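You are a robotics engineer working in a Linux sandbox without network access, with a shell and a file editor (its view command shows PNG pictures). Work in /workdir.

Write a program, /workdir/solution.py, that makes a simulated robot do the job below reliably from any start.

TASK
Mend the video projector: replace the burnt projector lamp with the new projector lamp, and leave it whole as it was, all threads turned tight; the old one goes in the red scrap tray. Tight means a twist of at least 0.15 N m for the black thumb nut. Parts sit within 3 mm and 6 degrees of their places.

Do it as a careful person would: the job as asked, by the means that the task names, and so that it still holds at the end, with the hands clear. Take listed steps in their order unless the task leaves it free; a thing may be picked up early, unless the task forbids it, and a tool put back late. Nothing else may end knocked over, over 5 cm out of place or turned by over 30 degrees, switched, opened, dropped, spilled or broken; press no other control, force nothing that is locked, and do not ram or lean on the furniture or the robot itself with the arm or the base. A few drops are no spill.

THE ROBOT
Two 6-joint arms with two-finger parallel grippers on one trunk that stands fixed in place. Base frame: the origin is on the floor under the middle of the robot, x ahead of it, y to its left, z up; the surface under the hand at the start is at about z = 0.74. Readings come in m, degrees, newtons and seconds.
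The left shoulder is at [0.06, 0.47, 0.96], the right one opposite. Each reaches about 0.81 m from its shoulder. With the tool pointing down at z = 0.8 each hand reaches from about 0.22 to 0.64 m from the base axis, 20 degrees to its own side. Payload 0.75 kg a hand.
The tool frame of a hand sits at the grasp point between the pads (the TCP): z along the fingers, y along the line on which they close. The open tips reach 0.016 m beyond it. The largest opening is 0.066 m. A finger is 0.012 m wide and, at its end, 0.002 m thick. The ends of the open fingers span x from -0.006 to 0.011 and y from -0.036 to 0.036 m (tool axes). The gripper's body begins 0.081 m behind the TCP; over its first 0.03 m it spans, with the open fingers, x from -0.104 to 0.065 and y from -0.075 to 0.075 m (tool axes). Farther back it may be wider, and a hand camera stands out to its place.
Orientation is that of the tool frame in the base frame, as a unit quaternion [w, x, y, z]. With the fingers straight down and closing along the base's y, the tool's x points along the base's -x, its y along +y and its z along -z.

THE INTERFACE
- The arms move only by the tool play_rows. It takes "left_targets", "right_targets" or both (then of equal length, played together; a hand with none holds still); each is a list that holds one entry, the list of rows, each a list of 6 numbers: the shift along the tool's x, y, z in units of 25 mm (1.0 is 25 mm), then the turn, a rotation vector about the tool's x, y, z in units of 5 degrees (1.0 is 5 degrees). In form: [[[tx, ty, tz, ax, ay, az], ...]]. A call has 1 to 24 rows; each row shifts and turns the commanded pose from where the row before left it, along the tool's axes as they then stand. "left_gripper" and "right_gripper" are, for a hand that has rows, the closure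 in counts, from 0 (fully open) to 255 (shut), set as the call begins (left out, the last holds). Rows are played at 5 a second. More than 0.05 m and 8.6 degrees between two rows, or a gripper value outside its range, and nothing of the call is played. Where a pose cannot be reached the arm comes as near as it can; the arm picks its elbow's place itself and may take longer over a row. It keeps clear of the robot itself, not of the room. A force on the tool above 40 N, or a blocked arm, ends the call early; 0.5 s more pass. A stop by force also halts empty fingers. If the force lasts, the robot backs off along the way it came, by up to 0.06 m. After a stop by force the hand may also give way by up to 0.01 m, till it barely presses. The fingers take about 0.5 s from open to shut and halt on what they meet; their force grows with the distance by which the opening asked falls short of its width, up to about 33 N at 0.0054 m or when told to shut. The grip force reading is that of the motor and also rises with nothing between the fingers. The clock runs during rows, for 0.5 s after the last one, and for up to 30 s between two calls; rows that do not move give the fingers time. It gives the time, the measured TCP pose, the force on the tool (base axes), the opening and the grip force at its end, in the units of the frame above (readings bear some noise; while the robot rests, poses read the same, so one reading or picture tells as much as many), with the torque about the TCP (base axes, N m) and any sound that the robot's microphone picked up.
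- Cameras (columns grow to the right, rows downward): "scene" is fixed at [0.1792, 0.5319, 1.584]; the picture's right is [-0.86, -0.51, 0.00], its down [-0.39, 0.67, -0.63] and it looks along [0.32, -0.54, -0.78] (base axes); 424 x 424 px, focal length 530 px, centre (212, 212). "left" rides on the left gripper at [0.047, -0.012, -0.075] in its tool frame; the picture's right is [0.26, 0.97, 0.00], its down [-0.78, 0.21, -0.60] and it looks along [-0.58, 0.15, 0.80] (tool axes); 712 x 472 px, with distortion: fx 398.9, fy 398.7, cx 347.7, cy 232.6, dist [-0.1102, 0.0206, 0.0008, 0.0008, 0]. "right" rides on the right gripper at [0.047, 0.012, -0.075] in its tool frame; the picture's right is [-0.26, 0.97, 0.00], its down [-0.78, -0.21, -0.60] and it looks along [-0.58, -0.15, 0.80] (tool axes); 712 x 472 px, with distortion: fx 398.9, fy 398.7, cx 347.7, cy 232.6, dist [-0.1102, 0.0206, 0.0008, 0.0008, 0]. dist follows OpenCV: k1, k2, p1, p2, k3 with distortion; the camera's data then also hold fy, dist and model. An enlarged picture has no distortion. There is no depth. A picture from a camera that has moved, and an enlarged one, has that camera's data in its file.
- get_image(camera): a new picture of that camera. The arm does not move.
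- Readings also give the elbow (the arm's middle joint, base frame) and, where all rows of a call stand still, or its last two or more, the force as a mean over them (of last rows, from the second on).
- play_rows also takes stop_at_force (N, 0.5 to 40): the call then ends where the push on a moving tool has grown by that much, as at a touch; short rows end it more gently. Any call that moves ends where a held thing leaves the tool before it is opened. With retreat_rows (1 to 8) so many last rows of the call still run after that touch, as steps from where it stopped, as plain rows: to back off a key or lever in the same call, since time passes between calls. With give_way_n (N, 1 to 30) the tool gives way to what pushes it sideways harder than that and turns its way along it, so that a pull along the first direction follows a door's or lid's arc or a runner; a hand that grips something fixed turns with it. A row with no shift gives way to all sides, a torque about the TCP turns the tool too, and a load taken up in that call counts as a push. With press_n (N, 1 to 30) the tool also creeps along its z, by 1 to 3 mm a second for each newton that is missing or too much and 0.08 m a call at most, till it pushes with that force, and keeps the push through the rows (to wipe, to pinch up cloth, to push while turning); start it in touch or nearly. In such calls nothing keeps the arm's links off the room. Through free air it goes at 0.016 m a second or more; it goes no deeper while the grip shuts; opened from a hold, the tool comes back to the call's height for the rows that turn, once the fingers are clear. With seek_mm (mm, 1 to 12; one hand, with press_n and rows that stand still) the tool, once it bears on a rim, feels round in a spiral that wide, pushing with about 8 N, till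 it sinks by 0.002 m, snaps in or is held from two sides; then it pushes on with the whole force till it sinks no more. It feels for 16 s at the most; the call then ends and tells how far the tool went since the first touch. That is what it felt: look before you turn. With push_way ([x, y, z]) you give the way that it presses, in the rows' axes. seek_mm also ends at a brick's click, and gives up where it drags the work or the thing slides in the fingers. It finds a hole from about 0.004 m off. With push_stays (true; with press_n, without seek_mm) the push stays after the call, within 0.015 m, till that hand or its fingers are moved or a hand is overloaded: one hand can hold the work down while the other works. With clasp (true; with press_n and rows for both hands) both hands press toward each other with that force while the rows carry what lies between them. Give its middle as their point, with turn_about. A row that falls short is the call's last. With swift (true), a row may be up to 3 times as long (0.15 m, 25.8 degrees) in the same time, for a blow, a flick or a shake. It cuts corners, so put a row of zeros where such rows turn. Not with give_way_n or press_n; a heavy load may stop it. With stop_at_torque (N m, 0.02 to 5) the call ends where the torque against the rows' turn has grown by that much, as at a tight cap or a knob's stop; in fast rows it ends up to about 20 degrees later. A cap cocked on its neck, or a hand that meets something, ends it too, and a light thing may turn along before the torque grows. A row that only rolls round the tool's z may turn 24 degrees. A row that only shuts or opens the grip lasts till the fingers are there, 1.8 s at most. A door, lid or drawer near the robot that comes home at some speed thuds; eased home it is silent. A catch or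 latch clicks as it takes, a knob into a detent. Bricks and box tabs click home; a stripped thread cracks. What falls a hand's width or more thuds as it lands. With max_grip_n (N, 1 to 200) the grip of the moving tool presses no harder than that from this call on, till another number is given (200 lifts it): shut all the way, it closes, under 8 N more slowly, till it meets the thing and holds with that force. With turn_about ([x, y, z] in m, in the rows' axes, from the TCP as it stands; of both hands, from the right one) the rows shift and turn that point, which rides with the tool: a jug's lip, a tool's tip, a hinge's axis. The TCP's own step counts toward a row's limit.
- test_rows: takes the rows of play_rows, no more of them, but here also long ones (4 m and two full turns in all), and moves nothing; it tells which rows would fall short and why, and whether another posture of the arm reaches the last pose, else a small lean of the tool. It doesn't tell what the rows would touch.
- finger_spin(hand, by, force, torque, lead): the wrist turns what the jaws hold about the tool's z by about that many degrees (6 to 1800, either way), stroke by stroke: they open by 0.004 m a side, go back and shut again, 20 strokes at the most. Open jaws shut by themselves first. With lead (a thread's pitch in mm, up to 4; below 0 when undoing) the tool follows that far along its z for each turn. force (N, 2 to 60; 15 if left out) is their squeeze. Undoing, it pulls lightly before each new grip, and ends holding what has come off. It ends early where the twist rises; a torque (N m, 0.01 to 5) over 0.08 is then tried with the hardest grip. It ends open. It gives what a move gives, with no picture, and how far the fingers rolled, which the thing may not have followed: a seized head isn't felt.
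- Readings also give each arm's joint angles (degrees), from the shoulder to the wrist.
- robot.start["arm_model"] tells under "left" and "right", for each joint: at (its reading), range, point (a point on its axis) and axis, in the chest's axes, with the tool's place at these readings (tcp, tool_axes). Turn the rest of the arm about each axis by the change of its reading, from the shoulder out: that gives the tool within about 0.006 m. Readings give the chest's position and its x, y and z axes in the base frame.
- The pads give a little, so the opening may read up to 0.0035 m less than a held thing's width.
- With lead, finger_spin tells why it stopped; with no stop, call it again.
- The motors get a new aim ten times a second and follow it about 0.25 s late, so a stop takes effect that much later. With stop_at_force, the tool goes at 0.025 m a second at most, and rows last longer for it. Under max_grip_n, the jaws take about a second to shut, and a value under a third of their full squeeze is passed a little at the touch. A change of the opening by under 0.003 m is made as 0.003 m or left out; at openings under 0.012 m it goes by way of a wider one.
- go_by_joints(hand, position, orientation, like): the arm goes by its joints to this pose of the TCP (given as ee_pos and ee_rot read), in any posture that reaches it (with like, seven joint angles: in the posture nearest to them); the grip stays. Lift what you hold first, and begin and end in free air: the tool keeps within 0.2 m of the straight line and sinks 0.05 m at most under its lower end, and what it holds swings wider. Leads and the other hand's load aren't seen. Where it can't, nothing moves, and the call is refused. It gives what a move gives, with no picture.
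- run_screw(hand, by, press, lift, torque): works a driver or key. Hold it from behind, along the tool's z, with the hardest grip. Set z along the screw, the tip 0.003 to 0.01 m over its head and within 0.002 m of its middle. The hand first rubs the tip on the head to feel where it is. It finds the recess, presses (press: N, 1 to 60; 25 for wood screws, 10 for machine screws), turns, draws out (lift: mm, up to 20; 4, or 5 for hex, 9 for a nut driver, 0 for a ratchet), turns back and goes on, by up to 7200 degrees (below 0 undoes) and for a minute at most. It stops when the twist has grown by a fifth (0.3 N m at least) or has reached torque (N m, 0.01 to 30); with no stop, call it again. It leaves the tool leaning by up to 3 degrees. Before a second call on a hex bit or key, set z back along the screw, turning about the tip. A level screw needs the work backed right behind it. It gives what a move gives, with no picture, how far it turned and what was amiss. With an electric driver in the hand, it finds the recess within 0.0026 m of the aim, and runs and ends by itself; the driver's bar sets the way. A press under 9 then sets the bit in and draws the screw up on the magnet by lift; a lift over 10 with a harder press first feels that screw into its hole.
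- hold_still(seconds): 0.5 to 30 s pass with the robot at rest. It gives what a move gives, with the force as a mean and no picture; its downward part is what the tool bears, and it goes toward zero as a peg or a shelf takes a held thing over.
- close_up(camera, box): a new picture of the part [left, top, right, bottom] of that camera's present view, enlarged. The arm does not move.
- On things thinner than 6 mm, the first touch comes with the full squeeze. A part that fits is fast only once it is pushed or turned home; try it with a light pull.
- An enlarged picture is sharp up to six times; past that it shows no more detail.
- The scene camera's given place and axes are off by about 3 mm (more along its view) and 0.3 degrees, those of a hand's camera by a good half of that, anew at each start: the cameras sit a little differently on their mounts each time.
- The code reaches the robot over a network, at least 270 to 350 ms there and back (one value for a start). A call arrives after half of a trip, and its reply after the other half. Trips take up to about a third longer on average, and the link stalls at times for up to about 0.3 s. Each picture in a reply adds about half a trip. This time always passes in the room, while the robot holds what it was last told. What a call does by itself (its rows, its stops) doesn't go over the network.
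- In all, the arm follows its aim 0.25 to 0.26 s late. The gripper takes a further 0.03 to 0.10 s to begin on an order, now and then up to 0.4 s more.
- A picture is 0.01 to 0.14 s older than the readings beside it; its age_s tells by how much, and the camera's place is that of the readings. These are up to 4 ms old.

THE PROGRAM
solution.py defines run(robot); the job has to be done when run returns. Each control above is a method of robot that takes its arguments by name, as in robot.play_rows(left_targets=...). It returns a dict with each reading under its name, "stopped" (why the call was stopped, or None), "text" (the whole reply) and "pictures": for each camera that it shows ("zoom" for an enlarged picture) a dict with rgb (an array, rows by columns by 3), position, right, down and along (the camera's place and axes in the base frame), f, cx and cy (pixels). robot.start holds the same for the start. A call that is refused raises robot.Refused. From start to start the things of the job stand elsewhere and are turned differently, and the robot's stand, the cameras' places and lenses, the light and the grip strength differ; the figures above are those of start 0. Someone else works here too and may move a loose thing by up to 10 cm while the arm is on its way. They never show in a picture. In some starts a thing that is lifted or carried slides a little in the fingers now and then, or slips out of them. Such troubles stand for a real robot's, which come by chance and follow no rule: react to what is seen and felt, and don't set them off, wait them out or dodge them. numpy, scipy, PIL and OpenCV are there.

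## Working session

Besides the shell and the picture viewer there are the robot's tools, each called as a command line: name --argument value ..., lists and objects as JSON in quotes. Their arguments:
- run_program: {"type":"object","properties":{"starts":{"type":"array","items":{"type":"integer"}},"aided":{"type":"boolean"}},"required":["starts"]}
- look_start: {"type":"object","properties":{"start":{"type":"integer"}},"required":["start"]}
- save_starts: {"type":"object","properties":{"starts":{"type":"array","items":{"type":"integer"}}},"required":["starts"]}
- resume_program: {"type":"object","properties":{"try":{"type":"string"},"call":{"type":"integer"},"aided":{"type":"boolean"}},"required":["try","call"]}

Start 0 reads:
time_s: 0.0
left_ee_pos: [0.2631, 0.1213, 1.0768]
left_ee_rot: [-0.006, 0.001, 1.0, 0.01]
left_force: [0.7, -0.2, -0.2]
left_moment: [0.02, 0.02, 0.01]
left_grip_width: 0.066
left_grasp_force: 0.0
left_joint angles: [59.7, 9.8, 0.0, 74.3, 0.1, 97.2, 59.6]
left_elbow: [0.1148, 0.3752, 1.246]
right_ee_pos: [0.3216, -0.147, 1.0545]
right_ee_rot: [-0.008, -0.001, 1.0, -0.009]
right_force: [1.0, -0.8, -0.7]
right_moment: [0.0, -0.02, 0.02]
right_grip_width: 0.066
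right_grasp_force: 0.1
right_joint angles: [51.0, 12.0, 0.0, 75.5, 0.1, 93.8, 50.8]
right_elbow: [0.136, -0.376, 1.2408]
chest position: [-0.0, -0.0001, 0.9601]
chest axes: [[1.0, 0.0, 0.0], [0.0, 1.0, 0.0], [0.0, 0.0, 1.0]]
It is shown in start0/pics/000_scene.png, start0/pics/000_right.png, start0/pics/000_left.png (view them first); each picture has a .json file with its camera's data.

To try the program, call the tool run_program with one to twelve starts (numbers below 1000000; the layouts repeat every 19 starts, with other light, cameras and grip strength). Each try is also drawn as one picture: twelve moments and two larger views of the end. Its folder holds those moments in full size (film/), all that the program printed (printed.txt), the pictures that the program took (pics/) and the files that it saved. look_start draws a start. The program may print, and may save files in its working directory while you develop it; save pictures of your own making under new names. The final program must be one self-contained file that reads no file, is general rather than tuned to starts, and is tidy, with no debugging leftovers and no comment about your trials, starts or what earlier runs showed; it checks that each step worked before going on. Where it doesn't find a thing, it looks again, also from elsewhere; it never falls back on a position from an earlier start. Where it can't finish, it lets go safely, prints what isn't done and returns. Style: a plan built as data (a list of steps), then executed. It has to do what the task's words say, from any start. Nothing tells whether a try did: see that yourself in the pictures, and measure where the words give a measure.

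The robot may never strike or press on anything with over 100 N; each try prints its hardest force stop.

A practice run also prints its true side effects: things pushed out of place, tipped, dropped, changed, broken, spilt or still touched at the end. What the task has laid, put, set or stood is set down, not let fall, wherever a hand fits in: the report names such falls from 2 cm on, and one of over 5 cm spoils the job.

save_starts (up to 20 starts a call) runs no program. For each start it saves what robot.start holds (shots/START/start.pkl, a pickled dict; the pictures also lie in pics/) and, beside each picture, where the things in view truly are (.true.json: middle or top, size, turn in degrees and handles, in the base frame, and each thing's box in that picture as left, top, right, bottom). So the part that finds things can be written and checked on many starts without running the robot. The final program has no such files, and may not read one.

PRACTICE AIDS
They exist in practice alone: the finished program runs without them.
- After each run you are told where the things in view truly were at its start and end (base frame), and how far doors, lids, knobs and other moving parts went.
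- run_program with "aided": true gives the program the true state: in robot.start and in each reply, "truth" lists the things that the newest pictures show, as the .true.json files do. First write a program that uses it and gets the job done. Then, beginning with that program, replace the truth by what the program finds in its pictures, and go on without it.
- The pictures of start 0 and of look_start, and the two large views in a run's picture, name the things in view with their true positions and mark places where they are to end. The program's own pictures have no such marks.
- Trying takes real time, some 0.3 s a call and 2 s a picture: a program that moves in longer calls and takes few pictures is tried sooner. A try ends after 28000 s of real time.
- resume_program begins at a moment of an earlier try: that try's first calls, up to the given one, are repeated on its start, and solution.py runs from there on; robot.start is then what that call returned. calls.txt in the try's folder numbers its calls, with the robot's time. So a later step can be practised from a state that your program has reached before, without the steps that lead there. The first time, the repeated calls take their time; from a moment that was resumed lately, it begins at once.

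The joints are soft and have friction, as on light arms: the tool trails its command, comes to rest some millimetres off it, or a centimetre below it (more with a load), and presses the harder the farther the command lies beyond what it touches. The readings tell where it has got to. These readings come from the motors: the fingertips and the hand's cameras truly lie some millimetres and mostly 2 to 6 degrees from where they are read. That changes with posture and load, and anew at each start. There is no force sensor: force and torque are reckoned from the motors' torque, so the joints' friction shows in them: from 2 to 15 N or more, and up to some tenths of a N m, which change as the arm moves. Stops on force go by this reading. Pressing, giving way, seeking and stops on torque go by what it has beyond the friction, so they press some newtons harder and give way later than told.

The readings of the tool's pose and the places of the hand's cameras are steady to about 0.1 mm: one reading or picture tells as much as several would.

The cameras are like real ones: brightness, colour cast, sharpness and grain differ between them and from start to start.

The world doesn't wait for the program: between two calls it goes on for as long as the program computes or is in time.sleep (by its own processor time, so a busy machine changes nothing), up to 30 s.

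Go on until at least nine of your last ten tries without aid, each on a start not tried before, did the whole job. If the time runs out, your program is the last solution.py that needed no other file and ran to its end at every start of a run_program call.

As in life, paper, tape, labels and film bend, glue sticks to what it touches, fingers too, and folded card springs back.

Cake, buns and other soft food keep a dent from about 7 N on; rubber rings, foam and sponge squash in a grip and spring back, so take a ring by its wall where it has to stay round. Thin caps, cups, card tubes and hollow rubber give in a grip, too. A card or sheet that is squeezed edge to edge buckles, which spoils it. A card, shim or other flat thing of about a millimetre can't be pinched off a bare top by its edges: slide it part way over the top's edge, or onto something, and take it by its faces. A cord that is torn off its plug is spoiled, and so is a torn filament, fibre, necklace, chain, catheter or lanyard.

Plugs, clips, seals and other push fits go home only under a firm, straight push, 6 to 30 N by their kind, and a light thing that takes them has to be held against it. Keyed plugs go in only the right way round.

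```bash
cd /workdir; ls -laR . | head -50; cat start0/pics/*.json
```

```text
.:
total 16
drwxr-xr-x  4 agent agent 4096 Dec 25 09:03 .
drwxr-xr-x 22 root  root  4096 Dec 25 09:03 ..
drwxr-xr-x  2 agent agent 4096 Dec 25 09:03 pics
drwxr-xr-x  3 agent agent 4096 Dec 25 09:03 start0

./pics:
total 8
drwxr-xr-x 2 agent agent 4096 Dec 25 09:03 .
drwxr-xr-x 4 agent agent 4096 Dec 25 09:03 ..

./start0:
total 12
drwxr-xr-x 3 agent agent 4096 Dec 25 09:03 .
drwxr-xr-x 4 agent agent 4096 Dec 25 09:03 ..
drwxr-xr-x 2 agent agent 4096 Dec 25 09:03 pics

./start0/pics:
total 1208
drwxr-xr-x 2 agent agent   4096 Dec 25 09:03 .
drwxr-xr-x 3 agent agent   4096 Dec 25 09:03 ..
-rw-r--r-- 1 agent agent    275 Jan  1  1970 000_left.json
-rw-r--r-- 1 agent agent 460981 Jan  1  1970 000_left.png
-rw-r--r-- 1 agent agent    278 Jan  1  1970 000_right.json
-rw-r--r-- 1 agent agent 459771 Jan  1  1970 000_right.png
-rw-r--r-- 1 agent agent    197 Jan  1  1970 000_scene.json
-rw-r--r-- 1 agent agent 289037 Jan  1  1970 000_scene.png
{"position": [0.2174, 0.1086, 1.154], "right": [-0.2535, 0.9672, 0.0204], "down": [0.7832, 0.1928, 0.5911], "along": [0.5677, 0.1658, -0.8064], "f": 398.9, "cx": 347.7, "cy": 232.6, "fy": 398.7, "dist": [-0.1102, 0.0206, 0.0008, 0.0008, 0], "model": "radial", "age_s": 0.084}{"position": [0.2765, -0.1342, 1.1301], "right": [0.2543, 0.9669, -0.0207], "down": [0.785, -0.1938, 0.5884], "along": [0.5649, -0.1659, -0.8083], "f": 398.9, "cx": 347.7, "cy": 232.6, "fy": 398.7, "dist": [-0.1102, 0.0206, 0.0008, 0.0008, 0], "model": "radial", "age_s": 0.095}{"position": [0.1792, 0.5319, 1.584], "right": [-0.8629, -0.5054, 0.0], "down": [-0.3919, 0.6692, -0.6313], "along": [0.319, -0.5447, -0.7756], "f": 530.5, "cx": 212.0, "cy": 212.0, "age_s": 0.081}
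```

View /workdir/start0/pics/000_scene.png

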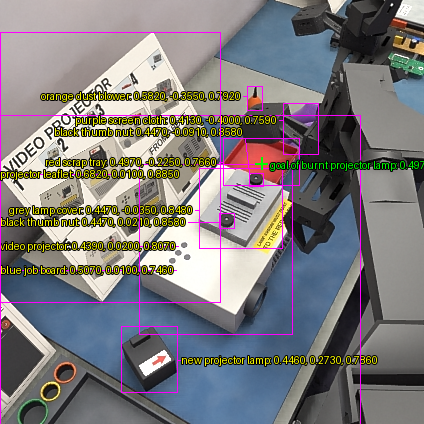

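View /workdir/start0/pics/000_right.png

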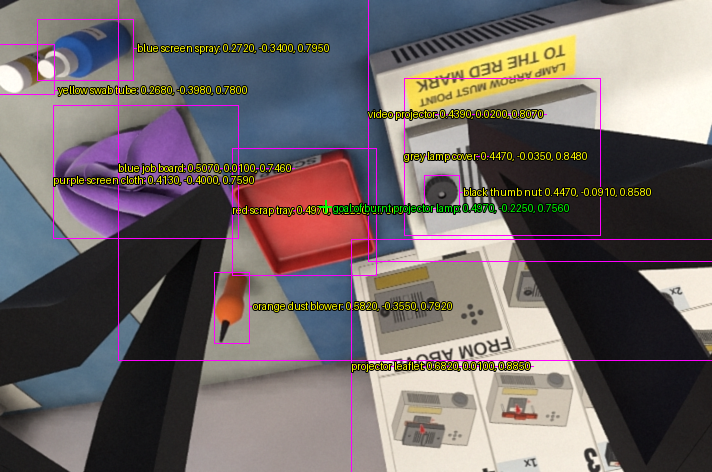

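View /workdir/start0/pics/000_left.png

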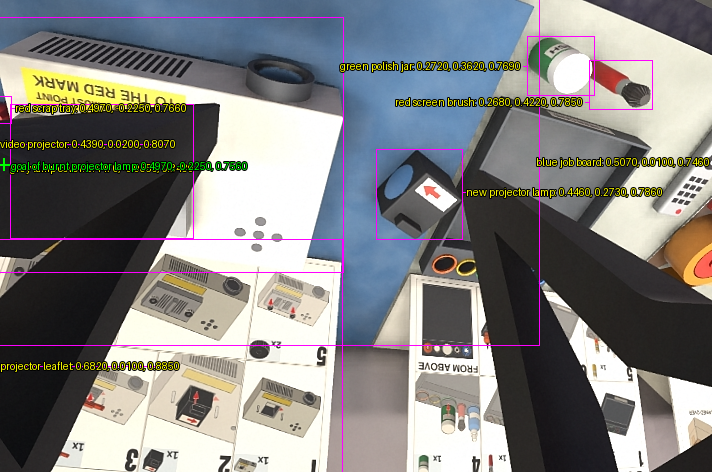

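save_starts --starts '[0,1,2,3,4,5,6,7,8,9,10,11,12,13,14,15,16,17,18]'

```text
shots/0: start.pkl, pics/000_scene.true.json, pics/000_right.true.json, pics/000_left.true.json
shots/1: start.pkl, pics/000_scene.true.json, pics/000_right.true.json, pics/000_left.true.json
shots/2: start.pkl, pics/000_scene.true.json, pics/000_right.true.json, pics/000_left.true.json
shots/3: start.pkl, pics/000_scene.true.json, pics/000_right.true.json, pics/000_left.true.json
shots/4: start.pkl, pics/000_scene.true.json, pics/000_right.true.json, pics/000_left.true.json
shots/5: start.pkl, pics/000_scene.true.json, pics/000_right.true.json, pics/000_left.true.json
shots/6: start.pkl, pics/000_scene.true.json, pics/000_right.true.json, pics/000_left.true.json
shots/7: start.pkl, pics/000_scene.true.json, pics/000_right.true.json, pics/000_left.true.json
shots/8: start.pkl, pics/000_scene.true.json, pics/000_right.true.json, pics/000_left.true.json
shots/9: start.pkl, pics/000_scene.true.json, pics/000_right.true.json, pics/000_left.true.json
shots/10: start.pkl, pics/000_scene.true.json, pics/000_right.true.json, pics/000_left.true.json
shots/11: start.pkl, pics/000_scene.true.json, pics/000_right.true.json, pics/000_left.true.json
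shots/12: start.pkl, pics/000_scene.true.json, pics/000_right.true.json, pics/000_left.true.json
shots/13: start.pkl, pics/000_scene.true.json, pics/000_right.true.json, pics/000_left.true.json
shots/14: start.pkl, pics/000_scene.true.json, pics/000_right.true.json, pics/000_left.true.json
shots/15: start.pkl, pics/000_scene.true.json, pics/000_right.true.json, pics/000_left.true.json
shots/16: start.pkl, pics/000_scene.true.json, pics/000_right.true.json, pics/000_left.true.json
shots/17: start.pkl, pics/000_scene.true.json, pics/000_right.true.json, pics/000_left.true.json
shots/18: start.pkl, pics/000_scene.true.json, pics/000_right.true.json, pics/000_left.true.json
```

```bash
cd /workdir; nproc; free -g; python3 -c "import cv2, scipy, numpy, sys; print(cv2.__version__, scipy.__version__, numpy.__version__, sys.version)"; pip list 2>/dev/null
```

```text
2
               total        used        free      shared  buff/cache   available
Mem:               3           0           3           0           0           3
Swap:              0           0           0
4.12.0 1.16.1 2.3.5 3.13.15 (main, Aug  5 2026, 12:25:43) [GCC 15.3.0]
```

```bash
cd /workdir; ls shots/0 shots/0/pics; cat shots/0/pics/000_scene.true.json; echo; python3 -c "
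import pickle
s=pickle.load(open('shots/0/start.pkl','rb'))
for k,v in s.items():
    if k=='pictures':
        for c,p in v.items(): print(c,{a:(b if a!='rgb' else b.shape) for a,b in p.items()})
    else: print(k,':',v)
"
```

```text
shots/0:
pics
start.pkl

shots/0/pics:
000_left.json
000_left.png
000_left.true.json
000_right.json
000_right.png
000_right.true.json
000_scene.json
000_scene.png
000_scene.true.json
{"time_s": 0.0, "things": [{"name": "new projector lamp", "centre": [0.446, 0.273, 0.786], "size": [0.058, 0.07, 0.067], "yaw": 65.0, "tilt": 0, "foot_top_z": [0.752, 0.819], "box": [121, 326, 177, 392]}, {"name": "grey lamp cover", "centre": [0.447, -0.035, 0.848], "size": [0.144, 0.096, 0.036], "yaw": -90.0, "tilt": 0, "foot_top_z": [0.83, 0.866], "box": [199, 168, 282, 248]}, {"name": "black thumb nut", "centre": [0.447, 0.021, 0.858], "size": [0.025, 0.025, 0.014], "yaw": -90.0, "tilt": 0, "foot_top_z": [0.851, 0.865], "box": [219, 213, 234, 228]}, {"name": "black thumb nut", "centre": [0.447, -0.091, 0.858], "size": [0.025, 0.025, 0.014], "yaw": -90.0, "tilt": 0, "foot_top_z": [0.851, 0.865], "box": [249, 173, 263, 186]}, {"name": "red scrap tray", "top": [0.497, -0.225, 0.756], "size": [0.116, 0.116], "yaw": 90.0}, {"name": "video projector", "centre": [0.439, 0.02, 0.807], "size": [0.28, 0.206, 0.111], "yaw": -90.0, "tilt": 0, "foot_top_z": [0.752, 0.863], "box": [139, 164, 292, 334]}, {"name": "blue screen spray", "centre": [0.272, -0.34, 0.795], "size": [0.032, 0.032, 0.11], "yaw": -90.0, "tilt": 0, "foot_top_z": [0.74, 0.85]}, {"name": "red scrap tray", "centre": [0.497, -0.225, 0.766], "size": [0.125, 0.125, 0.028], "yaw": -90.0, "tilt": 0, "foot_top_z": [0.752, 0.78], "box": [223, 138, 299, 185]}, {"name": "yellow swab tube", "centre": [0.268, -0.398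, 0.78], "size": [0.023, 0.023, 0.08], "yaw": -90.0, "tilt": 0, "foot_top_z": [0.74, 0.82]}, {"name": "green polish jar", "centre": [0.272, 0.362, 0.769], "size": [0.038, 0.038, 0.058], "yaw": -90.0, "tilt": 0, "foot_top_z": [0.74, 0.798]}, {"name": "blue job board", "centre": [0.507, 0.01, 0.746], "size": [0.62, 0.55, 0.012], "yaw": -90.0, "tilt": 0, "foot_top_z": [0.74, 0.752], "box": [0, 115, 360, 424]}, {"name": "purple screen cloth", "centre": [0.413, -0.4, 0.759], "corners": [[0.345, -0.31, 0.759], [0.369, -0.469, 0.742], [0.506, -0.425, 0.752], [0.483, -0.309, 0.747]], "top_z": 0.798, "own_corners": [[0.345, -0.31, 0.759], [0.418, -0.392, 0.741], [0.466, -0.446, 0.741], [0.441, -0.297, 0.74]], "lies_open": 0.24, "box": [283, 103, 318, 154]}, {"name": "red screen brush", "centre": [0.268, 0.422, 0.785], "size": [0.021, 0.021, 0.09], "yaw": -90.0, "tilt": 0, "foot_top_z": [0.74, 0.83]}, {"name": "orange dust blower", "centre": [0.582, -0.355, 0.792], "size": [0.034, 0.034, 0.104], "yaw": -90.0, "tilt": 0, "foot_top_z": [0.74, 0.844], "box": [247, 86, 262, 110]}, {"name": "projector leaflet", "centre": [0.682, 0.01, 0.885], "size": [0.42, 0.193, 0.265], "yaw": -90.0, "tilt": 0, "foot_top_z": [0.752, 1.017], "box": [0, 32, 220, 302]}]}
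stopped : None
text : time_s: 0.0
left_ee_pos: [0.2631, 0.1213, 1.0768]
left_ee_rot: [-0.006, 0.001, 1.0, 0.01]
left_force: [0.7, -0.2, -0.2]
left_moment: [0.02, 0.02, 0.01]
left_grip_width: 0.066
left_grasp_force: 0.0
left_joint angles: [59.7, 9.8, 0.0, 74.3, 0.1, 97.2, 59.6]
left_elbow: [0.1148, 0.3752, 1.246]
right_ee_pos: [0.3216, -0.147, 1.0545]
right_ee_rot: [-0.008, -0.001, 1.0, -0.009]
right_force: [1.0, -0.8, -0.7]
right_moment: [0.0, -0.02, 0.02]
right_grip_width: 0.066
right_grasp_force: 0.1
right_joint angles: [51.0, 12.0, 0.0, 75.5, 0.1, 93.8, 50.8]
right_elbow: [0.136, -0.376, 1.2408]
chest position: [-0.0, -0.0001, 0.9601]
chest axes: [[1.0, 0.0, 0.0], [0.0, 1.0, 0.0], [0.0, 0.0, 1.0]]
time_s : 0.0
left_ee_pos : [0.2631, 0.1213, 1.0768]
left_ee_rot : [-0.006, 0.001, 1.0, 0.01]
left_force : [0.7, -0.2, -0.2]
left_moment : [0.02, 0.02, 0.01]
left_grip_width : 0.066
left_grasp_force : 0.0
left_joint angles : [59.7, 9.8, 0.0, 74.3, 0.1, 97.2, 59.6]
left_elbow : [0.1148, 0.3752, 1.246]
right_ee_pos : [0.3216, -0.147, 1.0545]
right_ee_rot : [-0.008, -0.001, 1.0, -0.009]
right_force : [1.0, -0.8, -0.7]
right_moment : [0.0, -0.02, 0.02]
right_grip_width : 0.066
right_grasp_force : 0.1
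right_joint angles : [51.0, 12.0, 0.0, 75.5, 0.1, 93.8, 50.8]
right_elbow : [0.136, -0.376, 1.2408]
chest position : [-0.0, -0.0001, 0.9601]
chest axes : [[1.0, 0.0, 0.0], [0.0, 1.0, 0.0], [0.0, 0.0, 1.0]]
scene {'position': array([0.1792, 0.5319, 1.584 ]), 'right': array([-0.8629, -0.5054,  0.    ]), 'down': array([-0.3919,  0.6692, -0.6313]), 'along': array([ 0.319 , -0.5447, -0.7756]), 'f': 530.5, 'cx': 212.0, 'cy': 212.0, 'age_s': 0.081, 'rgb': (424, 424, 3)}
right {'position': array([ 0.2765, -0.1342,  1.1301]), 'right': array([ 0.2543,  0.9669, -0.0207]), 'down': array([ 0.785 , -0.1938,  0.5884]), 'along': array([ 0.5649, -0.1659, -0.8083]), 'f': 398.9, 'cx': 347.7, 'cy': 232.6, 'fy': 398.7, 'dist': array([-0.1102,  0.0206,  0.0008,  0.0008,  0.    ]), 'model': 'radial', 'age_s': 0.095, 'rgb': (472, 712, 3)}
left {'position': array([0.2174, 0.1086, 1.154 ]), 'right': array([-0.2535,  0.9672,  0.0204]), 'down': array([0.7832, 0.1928, 0.5911]), 'along': array([ 0.5677,  0.1658, -0.8064]), 'f': 398.9, 'cx': 347.7, 'cy': 232.6, 'fy': 398.7, 'dist': array([-0.1102,  0.0206,  0.0008,  0.0008,  0.    ]), 'model': 'radial', 'age_s': 0.084, 'rgb': (472, 712, 3)}
arm_model : {'left': {'at': [59.74, 9.76, 0.0, 74.3, 0.09, 97.21, 59.57], 'range': [[-175.0, 175.0], [-104.0, 70.0], [0.0, 0.0], [2.0, 178.0], [-175.0, 175.0], [-105.0, 126.0], [-175.0, 175.0]], 'point': [[0.06, 0.47, -0.048], [0.06, 0.47, 0.0], [0.06, 0.47, 0.0], [0.1152, 0.3754, 0.2856], [0.2155, 0.2036, 0.3062], [0.2656, 0.1177, 0.3166], [0.2643, 0.1196, 0.2119]], 'axis': [[0.0, 0.0, -1.0], [0.8637, 0.504, 0.0], [0.0, 0.0, 0.0], [0.8637, 0.504, 0.0], [-0.5013, 0.8591, -0.1034], [0.8638, 0.5038, -0.0015], [0.0125, -0.0184, 0.9998]], 'slides': [False, False, False, False, False, False, False], 'tcp': [0.2632, 0.1213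, 0.1169], 'tool_axes': [[-0.9999, 0.0022, 0.0117], [0.0024, 0.9998, 0.0184], [-0.0117, 0.0184, -0.9998]]}, 'right': {'at': [50.97, 12.0, 0.0, 75.52, 0.09, 93.81, 50.82], 'range': [[-175.0, 175.0], [-104.0, 70.0], [0.0, 0.0], [2.0, 178.0], [-175.0, 175.0], [-105.0, 126.0], [-175.0, 175.0]], 'point': [[0.06, -0.47, -0.0481], [0.06, -0.47, 0.0], [0.06, -0.47, 0.0], [0.136, -0.3763, 0.2811], [0.2618, -0.2211, 0.2897], [0.3247, -0.1435, 0.2941], [0.323, -0.1452, 0.1893]], 'axis': [[0.0, 0.0, 1.0], [-0.7768, 0.6297, 0.0], [0.0, 0.0, 0.0], [-0.7768, 0.6297, 0.0], [0.6291, 0.7761, 0.0433], [-0.7769, 0.6296, 0.0015], [-0.0157, -0.017, -0.9997]], 'slides': [False, False, False, False, False, False, False], 'tcp': [0.3216, -0.1469, 0.0944], 'tool_axes': [[-0.9999, -0.0018, 0.015], [-0.0021, 0.9999, -0.0169], [-0.015, -0.017, -0.9997]]}}
```

```bash
cd /workdir; mkdir -p tmp; python3 -c "
import cv2, numpy as np
ims=[]
for i in range(19):
    im=cv2.imread(f'shots/{i}/pics/000_scene.png')
    cv2.putText(im,str(i),(5,25),0,0.9,(0,255,0),2)
    ims.append(im)
ims.append(np.zeros_like(im))
cv2.imwrite('tmp/a.png',np.vstack([np.hstack(ims[r*4:r*4+4]) for r in range(3)]))
cv2.imwrite('tmp/b.png',np.vstack([np.hstack(ims[r*4:r*4+4]) for r in range(3,5)]))
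"
```

```text
(no output)
```

View /workdir/tmp/a.png

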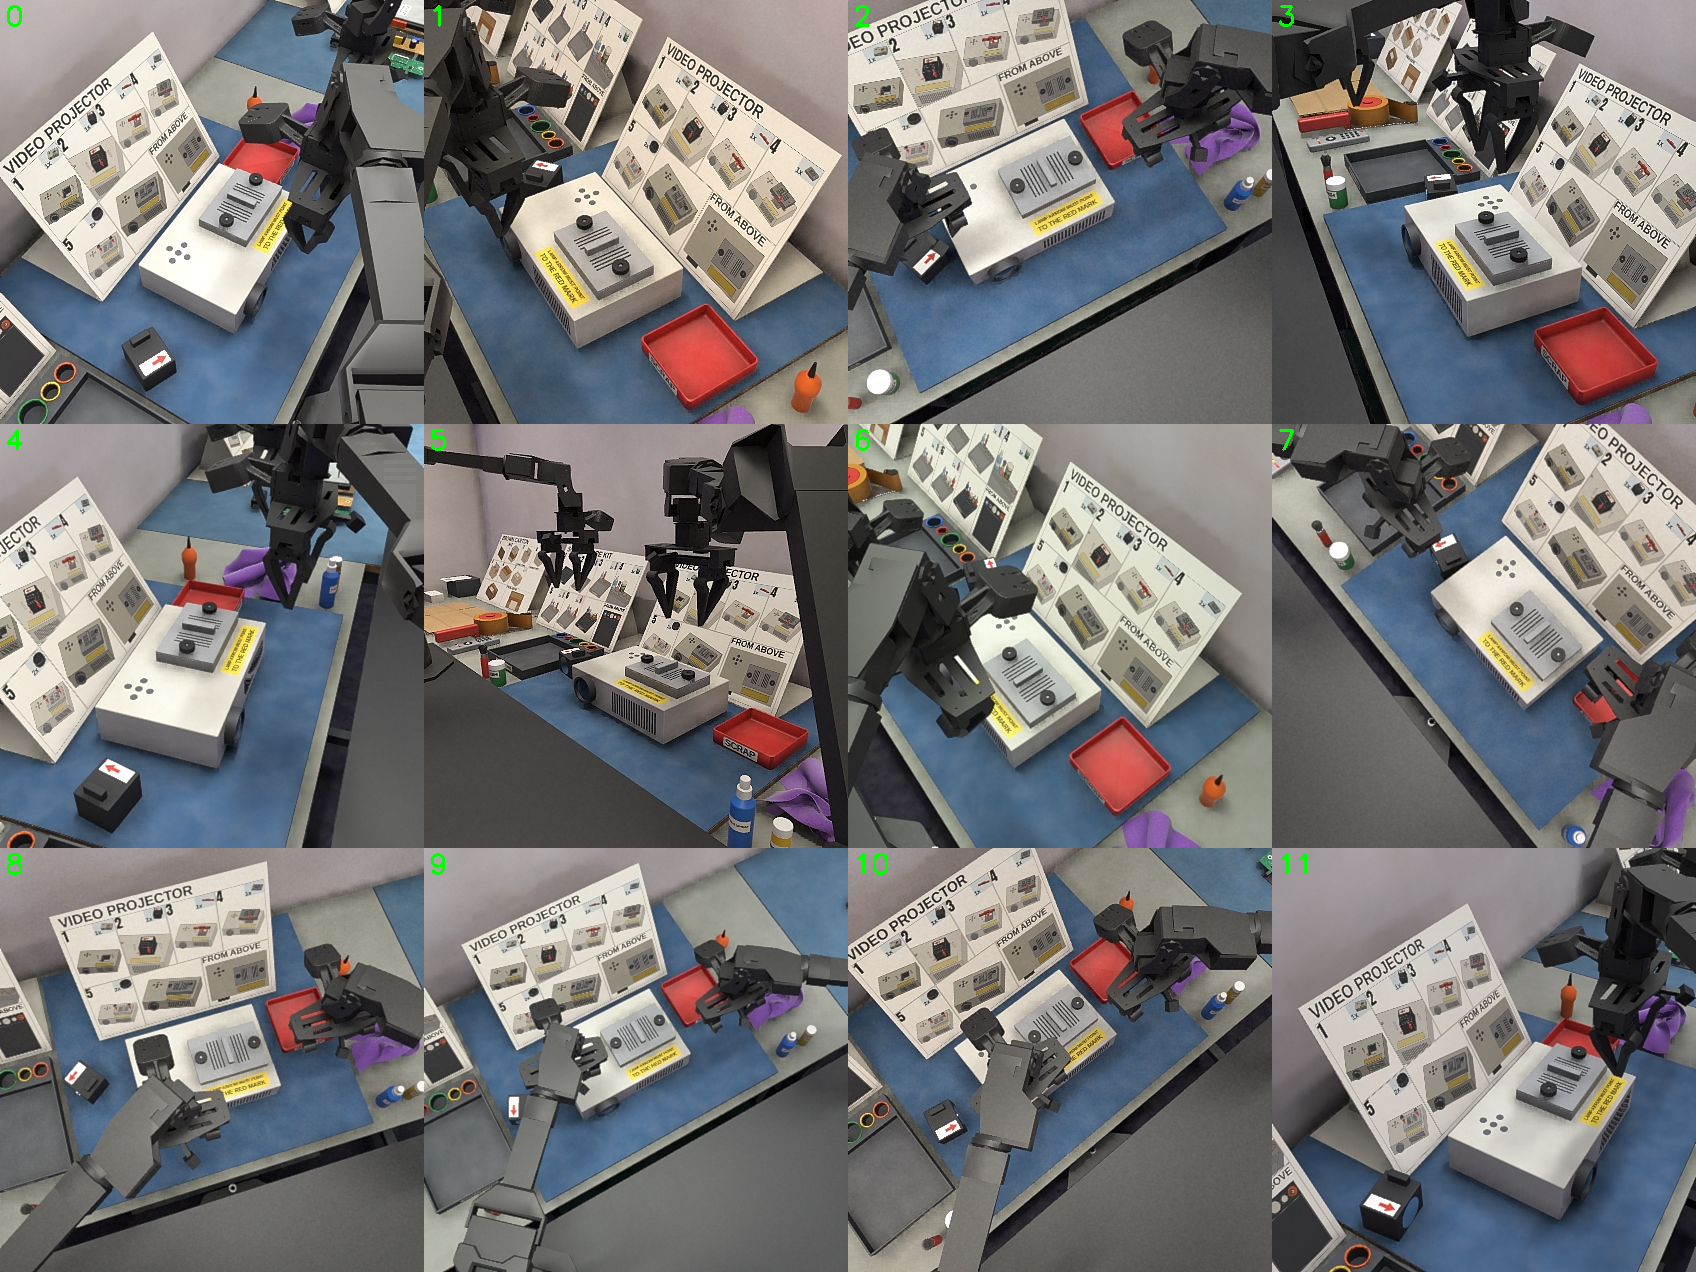

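View /workdir/tmp/b.png

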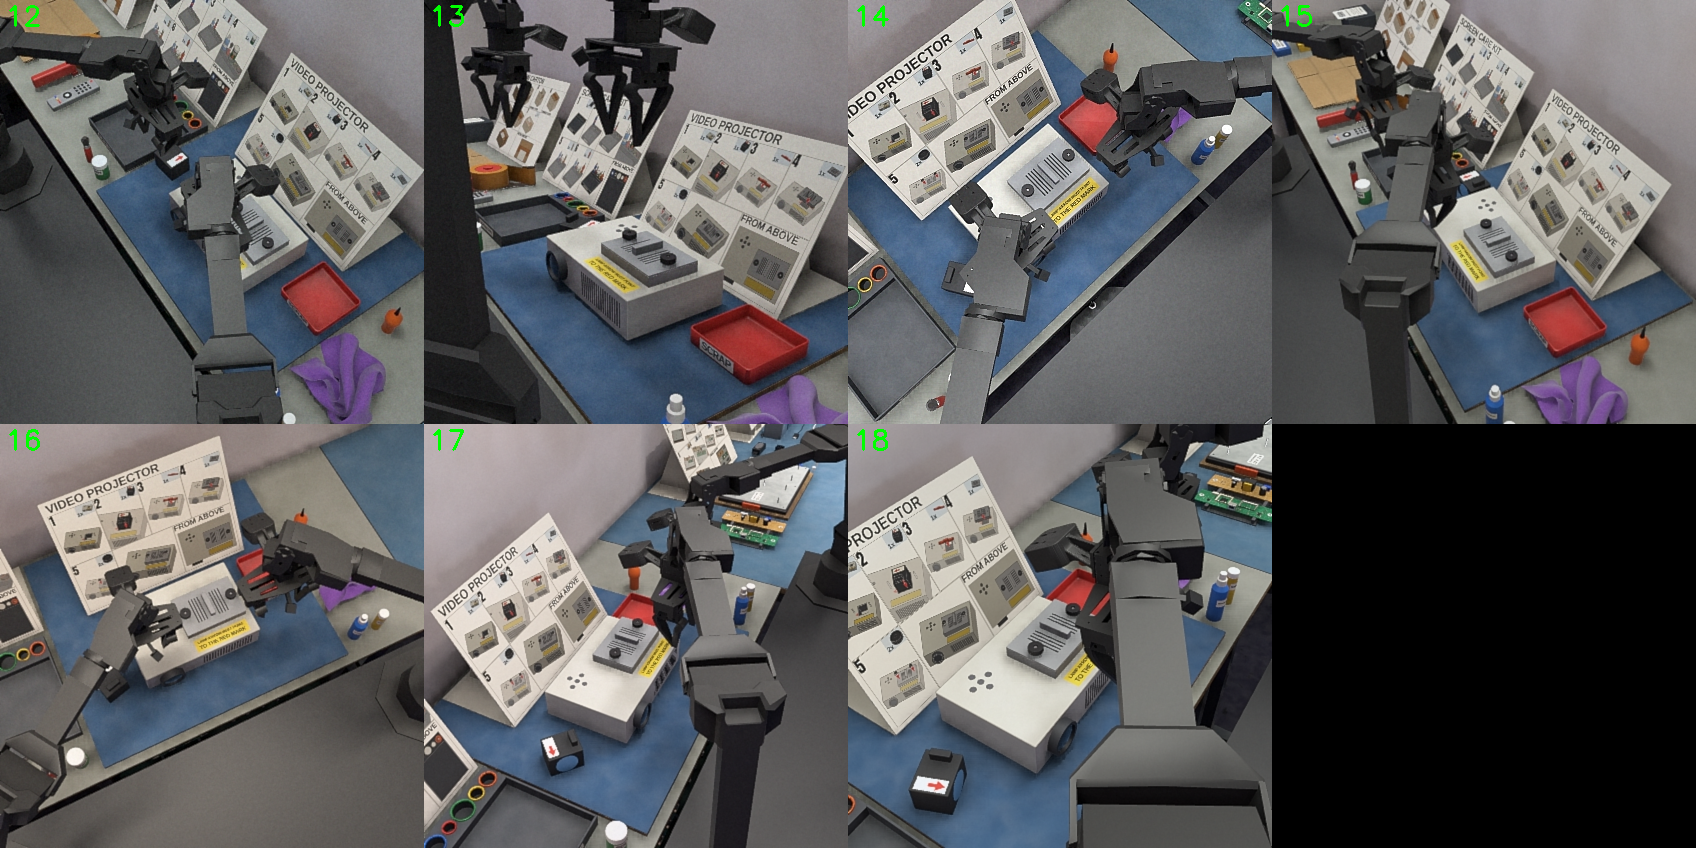

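```bash
cd /workdir; python3 -c "
import json,pickle
for i in range(19):
    t=json.load(open(f'shots/{i}/pics/000_scene.true.json'))['things']
    s=pickle.load(open(f'shots/{i}/start.pkl','rb'))
    print('---',i, s['left_ee_pos'], s['right_ee_pos'], s['chest position'], s['pictures']['scene']['position'])
    for x in t:
        if any(k in x['name'] for k in ['lamp','nut','scrap','video','leaflet','board']) and 'centre' in x:
            print('   ',x['name'],x['centre'],x['size'],x['yaw'],x['foot_top_z'])
"
```

```text
--- 0 [0.2631, 0.1213, 1.0768] [0.3216, -0.147, 1.0545] [-0.0, -0.0001, 0.9601] [0.1792 0.5319 1.584 ]
    new projector lamp [0.446, 0.273, 0.786] [0.058, 0.07, 0.067] 65.0 [0.752, 0.819]
    grey lamp cover [0.447, -0.035, 0.848] [0.144, 0.096, 0.036] -90.0 [0.83, 0.866]
    black thumb nut [0.447, 0.021, 0.858] [0.025, 0.025, 0.014] -90.0 [0.851, 0.865]
    black thumb nut [0.447, -0.091, 0.858] [0.025, 0.025, 0.014] -90.0 [0.851, 0.865]
    video projector [0.439, 0.02, 0.807] [0.28, 0.206, 0.111] -90.0 [0.752, 0.863]
    red scrap tray [0.497, -0.225, 0.766] [0.125, 0.125, 0.028] -90.0 [0.752, 0.78]
    blue job board [0.507, 0.01, 0.746] [0.62, 0.55, 0.012] -90.0 [0.74, 0.752]
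    projector leaflet [0.682, 0.01, 0.885] [0.42, 0.193, 0.265] -90.0 [0.752, 1.017]
--- 1 [0.3171, 0.1585, 1.0697] [0.2708, -0.1013, 1.0694] [0.0001, -0.0002, 0.96] [ 0.1638 -0.5897  1.4922]
    new projector lamp [0.466, 0.241, 0.786] [0.058, 0.07, 0.067] -51.0 [0.752, 0.819]
    grey lamp cover [0.447, -0.035, 0.848] [0.144, 0.096, 0.036] -90.0 [0.83, 0.866]
    black thumb nut [0.447, 0.021, 0.858] [0.025, 0.025, 0.014] -90.0 [0.851, 0.865]
    black thumb nut [0.447, -0.091, 0.858] [0.025, 0.025, 0.014] -90.0 [0.851, 0.865]
    video projector [0.439, 0.02, 0.807] [0.28, 0.206, 0.111] -90.0 [0.752, 0.863]
    red scrap tray [0.497, -0.225, 0.766] [0.125, 0.125, 0.028] -90.0 [0.752, 0.78]
    blue job board [0.507, 0.01, 0.746] [0.62, 0.55, 0.012] -90.0 [0.74, 0.752]
    projector leaflet [0.682, 0.01, 0.885] [0.42, 0.193, 0.265] -90.0 [0.752, 1.017]
--- 2 [0.3739, 0.1854, 0.9974] [0.3144, -0.1609, 1.0675] [0.0001, -0.0001, 0.9599] [0.0838 0.1317 1.7059]
    new projector lamp [0.438, 0.222, 0.786] [0.058, 0.07, 0.067] 111.0 [0.752, 0.819]
    grey lamp cover [0.447, -0.035, 0.848] [0.144, 0.096, 0.036] -90.0 [0.83, 0.866]
    black thumb nut [0.447, 0.021, 0.858] [0.025, 0.025, 0.014] -90.0 [0.851, 0.865]
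    black thumb nut [0.447, -0.091, 0.858] [0.025, 0.025, 0.014] -90.0 [0.851, 0.865]
    video projector [0.439, 0.02, 0.807] [0.28, 0.206, 0.111] -90.0 [0.752, 0.863]
    blue job board [0.507, 0.01, 0.746] [0.62, 0.55, 0.012] -90.0 [0.74, 0.752]
    red scrap tray [0.497, -0.225, 0.766] [0.125, 0.125, 0.028] -90.0 [0.752, 0.78]
    projector leaflet [0.682, 0.01, 0.885] [0.42, 0.193, 0.265] -90.0 [0.752, 1.017]
--- 3 [0.283, 0.0587, 1.0562] [0.3753, -0.2446, 1.0685] [-0.0, -0.0, 0.96] [ 0.1199 -0.7793  1.3471]
    new projector lamp [0.457, 0.156, 0.786] [0.058, 0.07, 0.067] -14.0 [0.752, 0.819]
    grey lamp cover [0.447, -0.135, 0.848] [0.144, 0.096, 0.036] -90.0 [0.83, 0.866]
    black thumb nut [0.447, -0.079, 0.858] [0.025, 0.025, 0.014] -90.0 [0.851, 0.865]
    black thumb nut [0.447, -0.191, 0.858] [0.025, 0.025, 0.014] -90.0 [0.851, 0.865]
    video projector [0.439, -0.08, 0.807] [0.28, 0.206, 0.111] -90.0 [0.752, 0.863]
    red scrap tray [0.497, -0.325, 0.766] [0.125, 0.125, 0.028] -90.0 [0.752, 0.78]
    blue job board [0.507, -0.09, 0.746] [0.62, 0.55, 0.012] -90.0 [0.74, 0.752]
    projector leaflet [0.682, -0.09, 0.885] [0.42, 0.193, 0.265] -90.0 [0.752, 1.017]
--- 4 [0.27, 0.1053, 1.0622] [0.3686, -0.1958, 1.0218] [0.0001, -0.0001, 0.9601] [0.1882 0.675  1.4179]
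    new projector lamp [0.475, 0.26, 0.786] [0.058, 0.07, 0.067] 168.0 [0.752, 0.819]
    grey lamp cover [0.447, -0.035, 0.848] [0.144, 0.096, 0.036] -90.0 [0.83, 0.866]
    black thumb nut [0.447, 0.021, 0.858] [0.025, 0.025, 0.014] -90.0 [0.851, 0.865]
    black thumb nut [0.447, -0.091, 0.858] [0.025, 0.025, 0.014] -90.0 [0.851, 0.865]
    red scrap tray [0.497, -0.225, 0.766] [0.125, 0.125, 0.028] -90.0 [0.752, 0.78]
    video projector [0.439, 0.02, 0.807] [0.28, 0.206, 0.111] -90.0 [0.752, 0.863]
    blue job board [0.507, 0.01, 0.746] [0.62, 0.55, 0.012] -90.0 [0.74, 0.752]
    projector leaflet [0.682, 0.01, 0.885] [0.42, 0.193, 0.265] -90.0 [0.752, 1.017]
--- 5 [0.3426, 0.2394, 1.0195] [0.3463, -0.0601, 1.017] [0.0001, -0.0001, 0.9599] [-0.1482 -0.4924  1.1967]
    new projector lamp [0.438, 0.373, 0.786] [0.058, 0.07, 0.067] -9.0 [0.752, 0.819]
    grey lamp cover [0.447, 0.065, 0.848] [0.144, 0.096, 0.036] -90.0 [0.83, 0.866]
    black thumb nut [0.447, 0.121, 0.858] [0.025, 0.025, 0.014] -90.0 [0.851, 0.865]
    black thumb nut [0.447, 0.009, 0.858] [0.025, 0.025, 0.014] -90.0 [0.851, 0.865]
    video projector [0.439, 0.12, 0.807] [0.28, 0.206, 0.111] -90.0 [0.752, 0.863]
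    red scrap tray [0.497, -0.125, 0.766] [0.125, 0.125, 0.028] -90.0 [0.752, 0.78]
    blue job board [0.507, 0.11, 0.746] [0.62, 0.55, 0.012] -90.0 [0.74, 0.752]
    projector leaflet [0.682, 0.11, 0.885] [0.42, 0.193, 0.265] -90.0 [0.752, 1.017]
--- 6 [0.346, 0.0697, 0.9957] [0.3218, -0.2679, 1.1273] [0.0, 0.0002, 0.96] [ 0.2406 -0.5598  1.6168]
    new projector lamp [0.593, 0.176, 0.786] [0.058, 0.07, 0.067] -108.0 [0.752, 0.819]
    grey lamp cover [0.497, -0.135, 0.848] [0.144, 0.096, 0.036] -90.0 [0.83, 0.866]
    black thumb nut [0.497, -0.079, 0.858] [0.025, 0.025, 0.014] -90.0 [0.851, 0.865]
    black thumb nut [0.497, -0.191, 0.858] [0.025, 0.025, 0.014] -90.0 [0.851, 0.865]
    video projector [0.489, -0.08, 0.807] [0.28, 0.206, 0.111] -90.0 [0.752, 0.863]
    blue job board [0.557, -0.09, 0.746] [0.62, 0.55, 0.012] -90.0 [0.74, 0.752]
    projector leaflet [0.732, -0.09, 0.885] [0.42, 0.193, 0.265] -90.0 [0.752, 1.017]
    red scrap tray [0.547, -0.325, 0.766] [0.125, 0.125, 0.028] -90.0 [0.752, 0.78]
--- 7 [0.3436, 0.0813, 1.0319] [0.3905, -0.3309, 1.0726] [-0.0, -0.0, 0.96] [ 0.1883 -0.2895  1.7306]
    new projector lamp [0.439, 0.115, 0.786] [0.058, 0.07, 0.067] -14.0 [0.752, 0.819]
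    grey lamp cover [0.447, -0.135, 0.848] [0.144, 0.096, 0.036] -90.0 [0.83, 0.866]
    black thumb nut [0.447, -0.079, 0.858] [0.025, 0.025, 0.014] -90.0 [0.851, 0.865]
    black thumb nut [0.447, -0.191, 0.858] [0.025, 0.025, 0.014] -90.0 [0.851, 0.865]
    video projector [0.439, -0.08, 0.807] [0.28, 0.206, 0.111] -90.0 [0.752, 0.863]
    red scrap tray [0.497, -0.325, 0.766] [0.125, 0.125, 0.028] -90.0 [0.752, 0.78]
    blue job board [0.507, -0.09, 0.746] [0.62, 0.55, 0.012] -90.0 [0.74, 0.752]
    projector leaflet [0.682, -0.09, 0.885] [0.42, 0.193, 0.265] -90.0 [0.752, 1.017]
--- 8 [0.2725, 0.0994, 1.0638] [0.3728, -0.1872, 0.9976] [0.0, -0.0001, 0.9598] [0.1616 0.0889 1.758 ]
    new projector lamp [0.492, 0.266, 0.786] [0.058, 0.07, 0.067] -53.0 [0.752, 0.819]
    grey lamp cover [0.447, -0.035, 0.848] [0.144, 0.096, 0.036] -90.0 [0.83, 0.866]
    black thumb nut [0.447, 0.021, 0.858] [0.025, 0.025, 0.014] -90.0 [0.851, 0.865]
    black thumb nut [0.447, -0.091, 0.858] [0.025, 0.025, 0.014] -90.0 [0.851, 0.865]
    red scrap tray [0.497, -0.225, 0.766] [0.125, 0.125, 0.028] -90.0 [0.752, 0.78]
    video projector [0.439, 0.02, 0.807] [0.28, 0.206, 0.111] -90.0 [0.752, 0.863]
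    blue job board [0.507, 0.01, 0.746] [0.62, 0.55, 0.012] -90.0 [0.74, 0.752]
    projector leaflet [0.682, 0.01, 0.885] [0.42, 0.193, 0.265] -90.0 [0.752, 1.017]
--- 9 [0.3573, 0.217, 1.0339] [0.3305, -0.1233, 0.9973] [0.0001, -0.0001, 0.9601] [-1.5000e-03  2.7450e-01  2.0611e+00]
    new projector lamp [0.435, 0.315, 0.786] [0.058, 0.07, 0.067] -26.0 [0.752, 0.819]
    grey lamp cover [0.447, 0.015, 0.848] [0.144, 0.096, 0.036] -90.0 [0.83, 0.866]
    black thumb nut [0.447, 0.071, 0.858] [0.025, 0.025, 0.014] -90.0 [0.851, 0.865]
    black thumb nut [0.447, -0.041, 0.858] [0.025, 0.025, 0.014] -90.0 [0.851, 0.865]
    video projector [0.439, 0.07, 0.807] [0.28, 0.206, 0.111] -90.0 [0.752, 0.863]
    red scrap tray [0.497, -0.175, 0.766] [0.125, 0.125, 0.028] -90.0 [0.752, 0.78]
    blue job board [0.507, 0.06, 0.746] [0.62, 0.55, 0.012] -90.0 [0.74, 0.752]
    projector leaflet [0.682, 0.06, 0.885] [0.42, 0.193, 0.265] -90.0 [0.752, 1.017]
--- 10 [0.3336, 0.117, 1.0221] [0.3301, -0.1245, 1.0409] [0.0001, 0.0001, 0.96] [0.193  0.1668 1.7515]
    new projector lamp [0.442, 0.266, 0.786] [0.058, 0.07, 0.067] 80.0 [0.752, 0.819]
    grey lamp cover [0.447, -0.035, 0.848] [0.144, 0.096, 0.036] -90.0 [0.83, 0.866]
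    black thumb nut [0.447, 0.021, 0.858] [0.025, 0.025, 0.014] -90.0 [0.851, 0.865]
    black thumb nut [0.447, -0.091, 0.858] [0.025, 0.025, 0.014] -90.0 [0.851, 0.865]
    video projector [0.439, 0.02, 0.807] [0.28, 0.206, 0.111] -90.0 [0.752, 0.863]
    red scrap tray [0.497, -0.225, 0.766] [0.125, 0.125, 0.028] -90.0 [0.752, 0.78]
    blue job board [0.507, 0.01, 0.746] [0.62, 0.55, 0.012] -90.0 [0.74, 0.752]
    projector leaflet [0.682, 0.01, 0.885] [0.42, 0.193, 0.265] -90.0 [0.752, 1.017]
--- 11 [0.3257, 0.1381, 1.0265] [0.3243, -0.1408, 1.0422] [-0.0001, 0.0001, 0.9599] [0.1766 0.708  1.4442]
    new projector lamp [0.56, 0.323, 0.786] [0.058, 0.07, 0.067] 7.0 [0.752, 0.819]
    grey lamp cover [0.447, 0.015, 0.848] [0.144, 0.096, 0.036] -90.0 [0.83, 0.866]
    black thumb nut [0.447, 0.071, 0.858] [0.025, 0.025, 0.014] -90.0 [0.851, 0.865]
    black thumb nut [0.447, -0.041, 0.858] [0.025, 0.025, 0.014] -90.0 [0.851, 0.865]
    video projector [0.439, 0.07, 0.807] [0.28, 0.206, 0.111] -90.0 [0.752, 0.863]
    red scrap tray [0.497, -0.175, 0.766] [0.125, 0.125, 0.028] -90.0 [0.752, 0.78]
    blue job board [0.507, 0.06, 0.746] [0.62, 0.55, 0.012] -90.0 [0.74, 0.752]
    projector leaflet [0.682, 0.06, 0.885] [0.42, 0.193, 0.265] -90.0 [0.752, 1.017]
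--- 12 [0.312, 0.1678, 1.0868] [0.275, -0.0895, 1.0781] [0.0001, -0.0, 0.96] [-0.0164 -0.5085  1.9228]
    new projector lamp [0.429, 0.324, 0.786] [0.058, 0.07, 0.067] -175.0 [0.752, 0.819]
    grey lamp cover [0.447, 0.015, 0.848] [0.144, 0.096, 0.036] -90.0 [0.83, 0.866]
    black thumb nut [0.447, 0.071, 0.858] [0.025, 0.025, 0.014] -90.0 [0.851, 0.865]
    black thumb nut [0.447, -0.041, 0.858] [0.025, 0.025, 0.014] -90.0 [0.851, 0.865]
    video projector [0.439, 0.07, 0.807] [0.28, 0.206, 0.111] -90.0 [0.752, 0.863]
    red scrap tray [0.497, -0.175, 0.766] [0.125, 0.125, 0.028] -90.0 [0.752, 0.78]
    blue job board [0.507, 0.06, 0.746] [0.62, 0.55, 0.012] -90.0 [0.74, 0.752]
--- 13 [0.285, 0.0473, 1.0675] [0.3338, -0.2521, 1.0912] [-0.0001, 0.0001, 0.9599] [-0.0046 -0.7798  1.2242]
    new projector lamp [0.465, 0.137, 0.786] [0.058, 0.07, 0.067] -155.0 [0.752, 0.819]
    grey lamp cover [0.447, -0.135, 0.848] [0.144, 0.096, 0.036] -90.0 [0.83, 0.866]
    black thumb nut [0.447, -0.079, 0.858] [0.025, 0.025, 0.014] -90.0 [0.851, 0.865]
    black thumb nut [0.447, -0.191, 0.858] [0.025, 0.025, 0.014] -90.0 [0.851, 0.865]
    video projector [0.439, -0.08, 0.807] [0.28, 0.206, 0.111] -90.0 [0.752, 0.863]
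    red scrap tray [0.497, -0.325, 0.766] [0.125, 0.125, 0.028] -90.0 [0.752, 0.78]
    blue job board [0.507, -0.09, 0.746] [0.62, 0.55, 0.012] -90.0 [0.74, 0.752]
--- 14 [0.3227, 0.1443, 0.9977] [0.3297, -0.1248, 0.9972] [0.0, 0.0002, 0.96] [0.1774 0.1826 1.7422]
    new projector lamp [0.416, 0.234, 0.786] [0.058, 0.07, 0.067] 123.0 [0.752, 0.819]
    grey lamp cover [0.447, -0.035, 0.848] [0.144, 0.096, 0.036] -90.0 [0.83, 0.866]
    black thumb nut [0.447, 0.021, 0.858] [0.025, 0.025, 0.014] -90.0 [0.851, 0.865]
    black thumb nut [0.447, -0.091, 0.858] [0.025, 0.025, 0.014] -90.0 [0.851, 0.865]
    video projector [0.439, 0.02, 0.807] [0.28, 0.206, 0.111] -90.0 [0.752, 0.863]
    red scrap tray [0.497, -0.225, 0.766] [0.125, 0.125, 0.028] -90.0 [0.752, 0.78]
    blue job board [0.507, 0.01, 0.746] [0.62, 0.55, 0.012] -90.0 [0.74, 0.752]
    projector leaflet [0.682, 0.01, 0.885] [0.42, 0.193, 0.265] -90.0 [0.752, 1.017]
--- 15 [0.2656, 0.1149, 1.084] [0.2702, -0.1023, 1.0708] [-0.0001, 0.0002, 0.96] [-0.     -0.808   1.7199]
    new projector lamp [0.526, 0.234, 0.786] [0.058, 0.07, 0.067] 4.0 [0.752, 0.819]
    grey lamp cover [0.447, -0.035, 0.848] [0.144, 0.096, 0.036] -90.0 [0.83, 0.866]
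    black thumb nut [0.447, 0.021, 0.858] [0.025, 0.025, 0.014] -90.0 [0.851, 0.865]
    black thumb nut [0.447, -0.091, 0.858] [0.025, 0.025, 0.014] -90.0 [0.851, 0.865]
    video projector [0.439, 0.02, 0.807] [0.28, 0.206, 0.111] -90.0 [0.752, 0.863]
    red scrap tray [0.497, -0.225, 0.766] [0.125, 0.125, 0.028] -90.0 [0.752, 0.78]
    blue job board [0.507, 0.01, 0.746] [0.62, 0.55, 0.012] -90.0 [0.74, 0.752]
--- 16 [0.3494, 0.0471, 1.0238] [0.2941, -0.1972, 1.1029] [-0.0, -0.0001, 0.9601] [-0.0459  0.0922  2.0473]
    new projector lamp [0.402, 0.135, 0.786] [0.058, 0.07, 0.067] -74.0 [0.752, 0.819]
    grey lamp cover [0.447, -0.135, 0.848] [0.144, 0.096, 0.036] -90.0 [0.83, 0.866]
    black thumb nut [0.447, -0.079, 0.858] [0.025, 0.025, 0.014] -90.0 [0.851, 0.865]
    black thumb nut [0.447, -0.191, 0.858] [0.025, 0.025, 0.014] -90.0 [0.851, 0.865]
    video projector [0.439, -0.08, 0.807] [0.28, 0.206, 0.111] -90.0 [0.752, 0.863]
    blue job board [0.507, -0.09, 0.746] [0.62, 0.55, 0.012] -90.0 [0.74, 0.752]
    projector leaflet [0.682, -0.09, 0.885] [0.42, 0.193, 0.265] -90.0 [0.752, 1.017]
    red scrap tray [0.497, -0.325, 0.766] [0.125, 0.125, 0.028] -90.0 [0.752, 0.78]
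--- 17 [0.2611, 0.1259, 1.0798] [0.3279, -0.1313, 0.9973] [-0.0, -0.0, 0.9599] [0.0144 0.8355 1.708 ]
    new projector lamp [0.451, 0.246, 0.786] [0.058, 0.07, 0.067] -41.0 [0.752, 0.819]
    grey lamp cover [0.447, -0.035, 0.848] [0.144, 0.096, 0.036] -90.0 [0.83, 0.866]
    black thumb nut [0.447, 0.021, 0.858] [0.025, 0.025, 0.014] -90.0 [0.851, 0.865]
    black thumb nut [0.447, -0.091, 0.858] [0.025, 0.025, 0.014] -90.0 [0.851, 0.865]
    video projector [0.439, 0.02, 0.807] [0.28, 0.206, 0.111] -90.0 [0.752, 0.863]
    red scrap tray [0.497, -0.225, 0.766] [0.125, 0.125, 0.028] -90.0 [0.752, 0.78]
    blue job board [0.507, 0.01, 0.746] [0.62, 0.55, 0.012] -90.0 [0.74, 0.752]
    projector leaflet [0.682, 0.01, 0.885] [0.42, 0.193, 0.265] -90.0 [0.752, 1.017]
--- 18 [0.276, 0.0884, 1.0658] [0.3741, -0.1846, 0.9975] [-0.0001, 0.0002, 0.96] [0.1073 0.4925 1.5047]
    new projector lamp [0.508, 0.206, 0.786] [0.058, 0.07, 0.067] 22.0 [0.752, 0.819]
    grey lamp cover [0.497, -0.085, 0.848] [0.144, 0.096, 0.036] -90.0 [0.83, 0.866]
    black thumb nut [0.497, -0.029, 0.858] [0.025, 0.025, 0.014] -90.0 [0.851, 0.865]
    black thumb nut [0.497, -0.141, 0.858] [0.025, 0.025, 0.014] -90.0 [0.851, 0.865]
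    video projector [0.489, -0.03, 0.807] [0.28, 0.206, 0.111] -90.0 [0.752, 0.863]
    red scrap tray [0.547, -0.275, 0.766] [0.125, 0.125, 0.028] -90.0 [0.752, 0.78]
    blue job board [0.557, -0.04, 0.746] [0.62, 0.55, 0.012] -90.0 [0.74, 0.752]
    projector leaflet [0.732, -0.04, 0.885] [0.42, 0.193, 0.265] -90.0 [0.752, 1.017]
```

```bash
cd /workdir; cat > solution.py <<'EOF'
import numpy as np, cv2
def save(n, r, cam='zoom'):
    cv2.imwrite(n, r['pictures'][cam]['rgb'][:, :, ::-1])
def run(robot):
    print([a for a in dir(robot) if not a.startswith('_')])
    boxes = {'l1':[30,0,130,130],'l2':[0,0,270,200],'a':[40,30,110,100]}
    for n,b in dict(all=[40,0,280,200], s1=[50,55,125,140], s2=[100,45,175,125], s3=[145,30,215,115], s4=[195,15,275,100], s5=[55,115,130,190], s6=[125,105,200,180], s7=[190,90,275,170], proj=[150,150,290,270], lamp=[5,200,75,270]).items():
        r = robot.close_up(camera='scene', box=b)
        save(f'z_{n}.png', r)
    print(r['text'])
    print({k:(v if k!='rgb' else v.shape) for k,v in r['pictures']['zoom'].items()})
EOF
```

```text
(no output)
```

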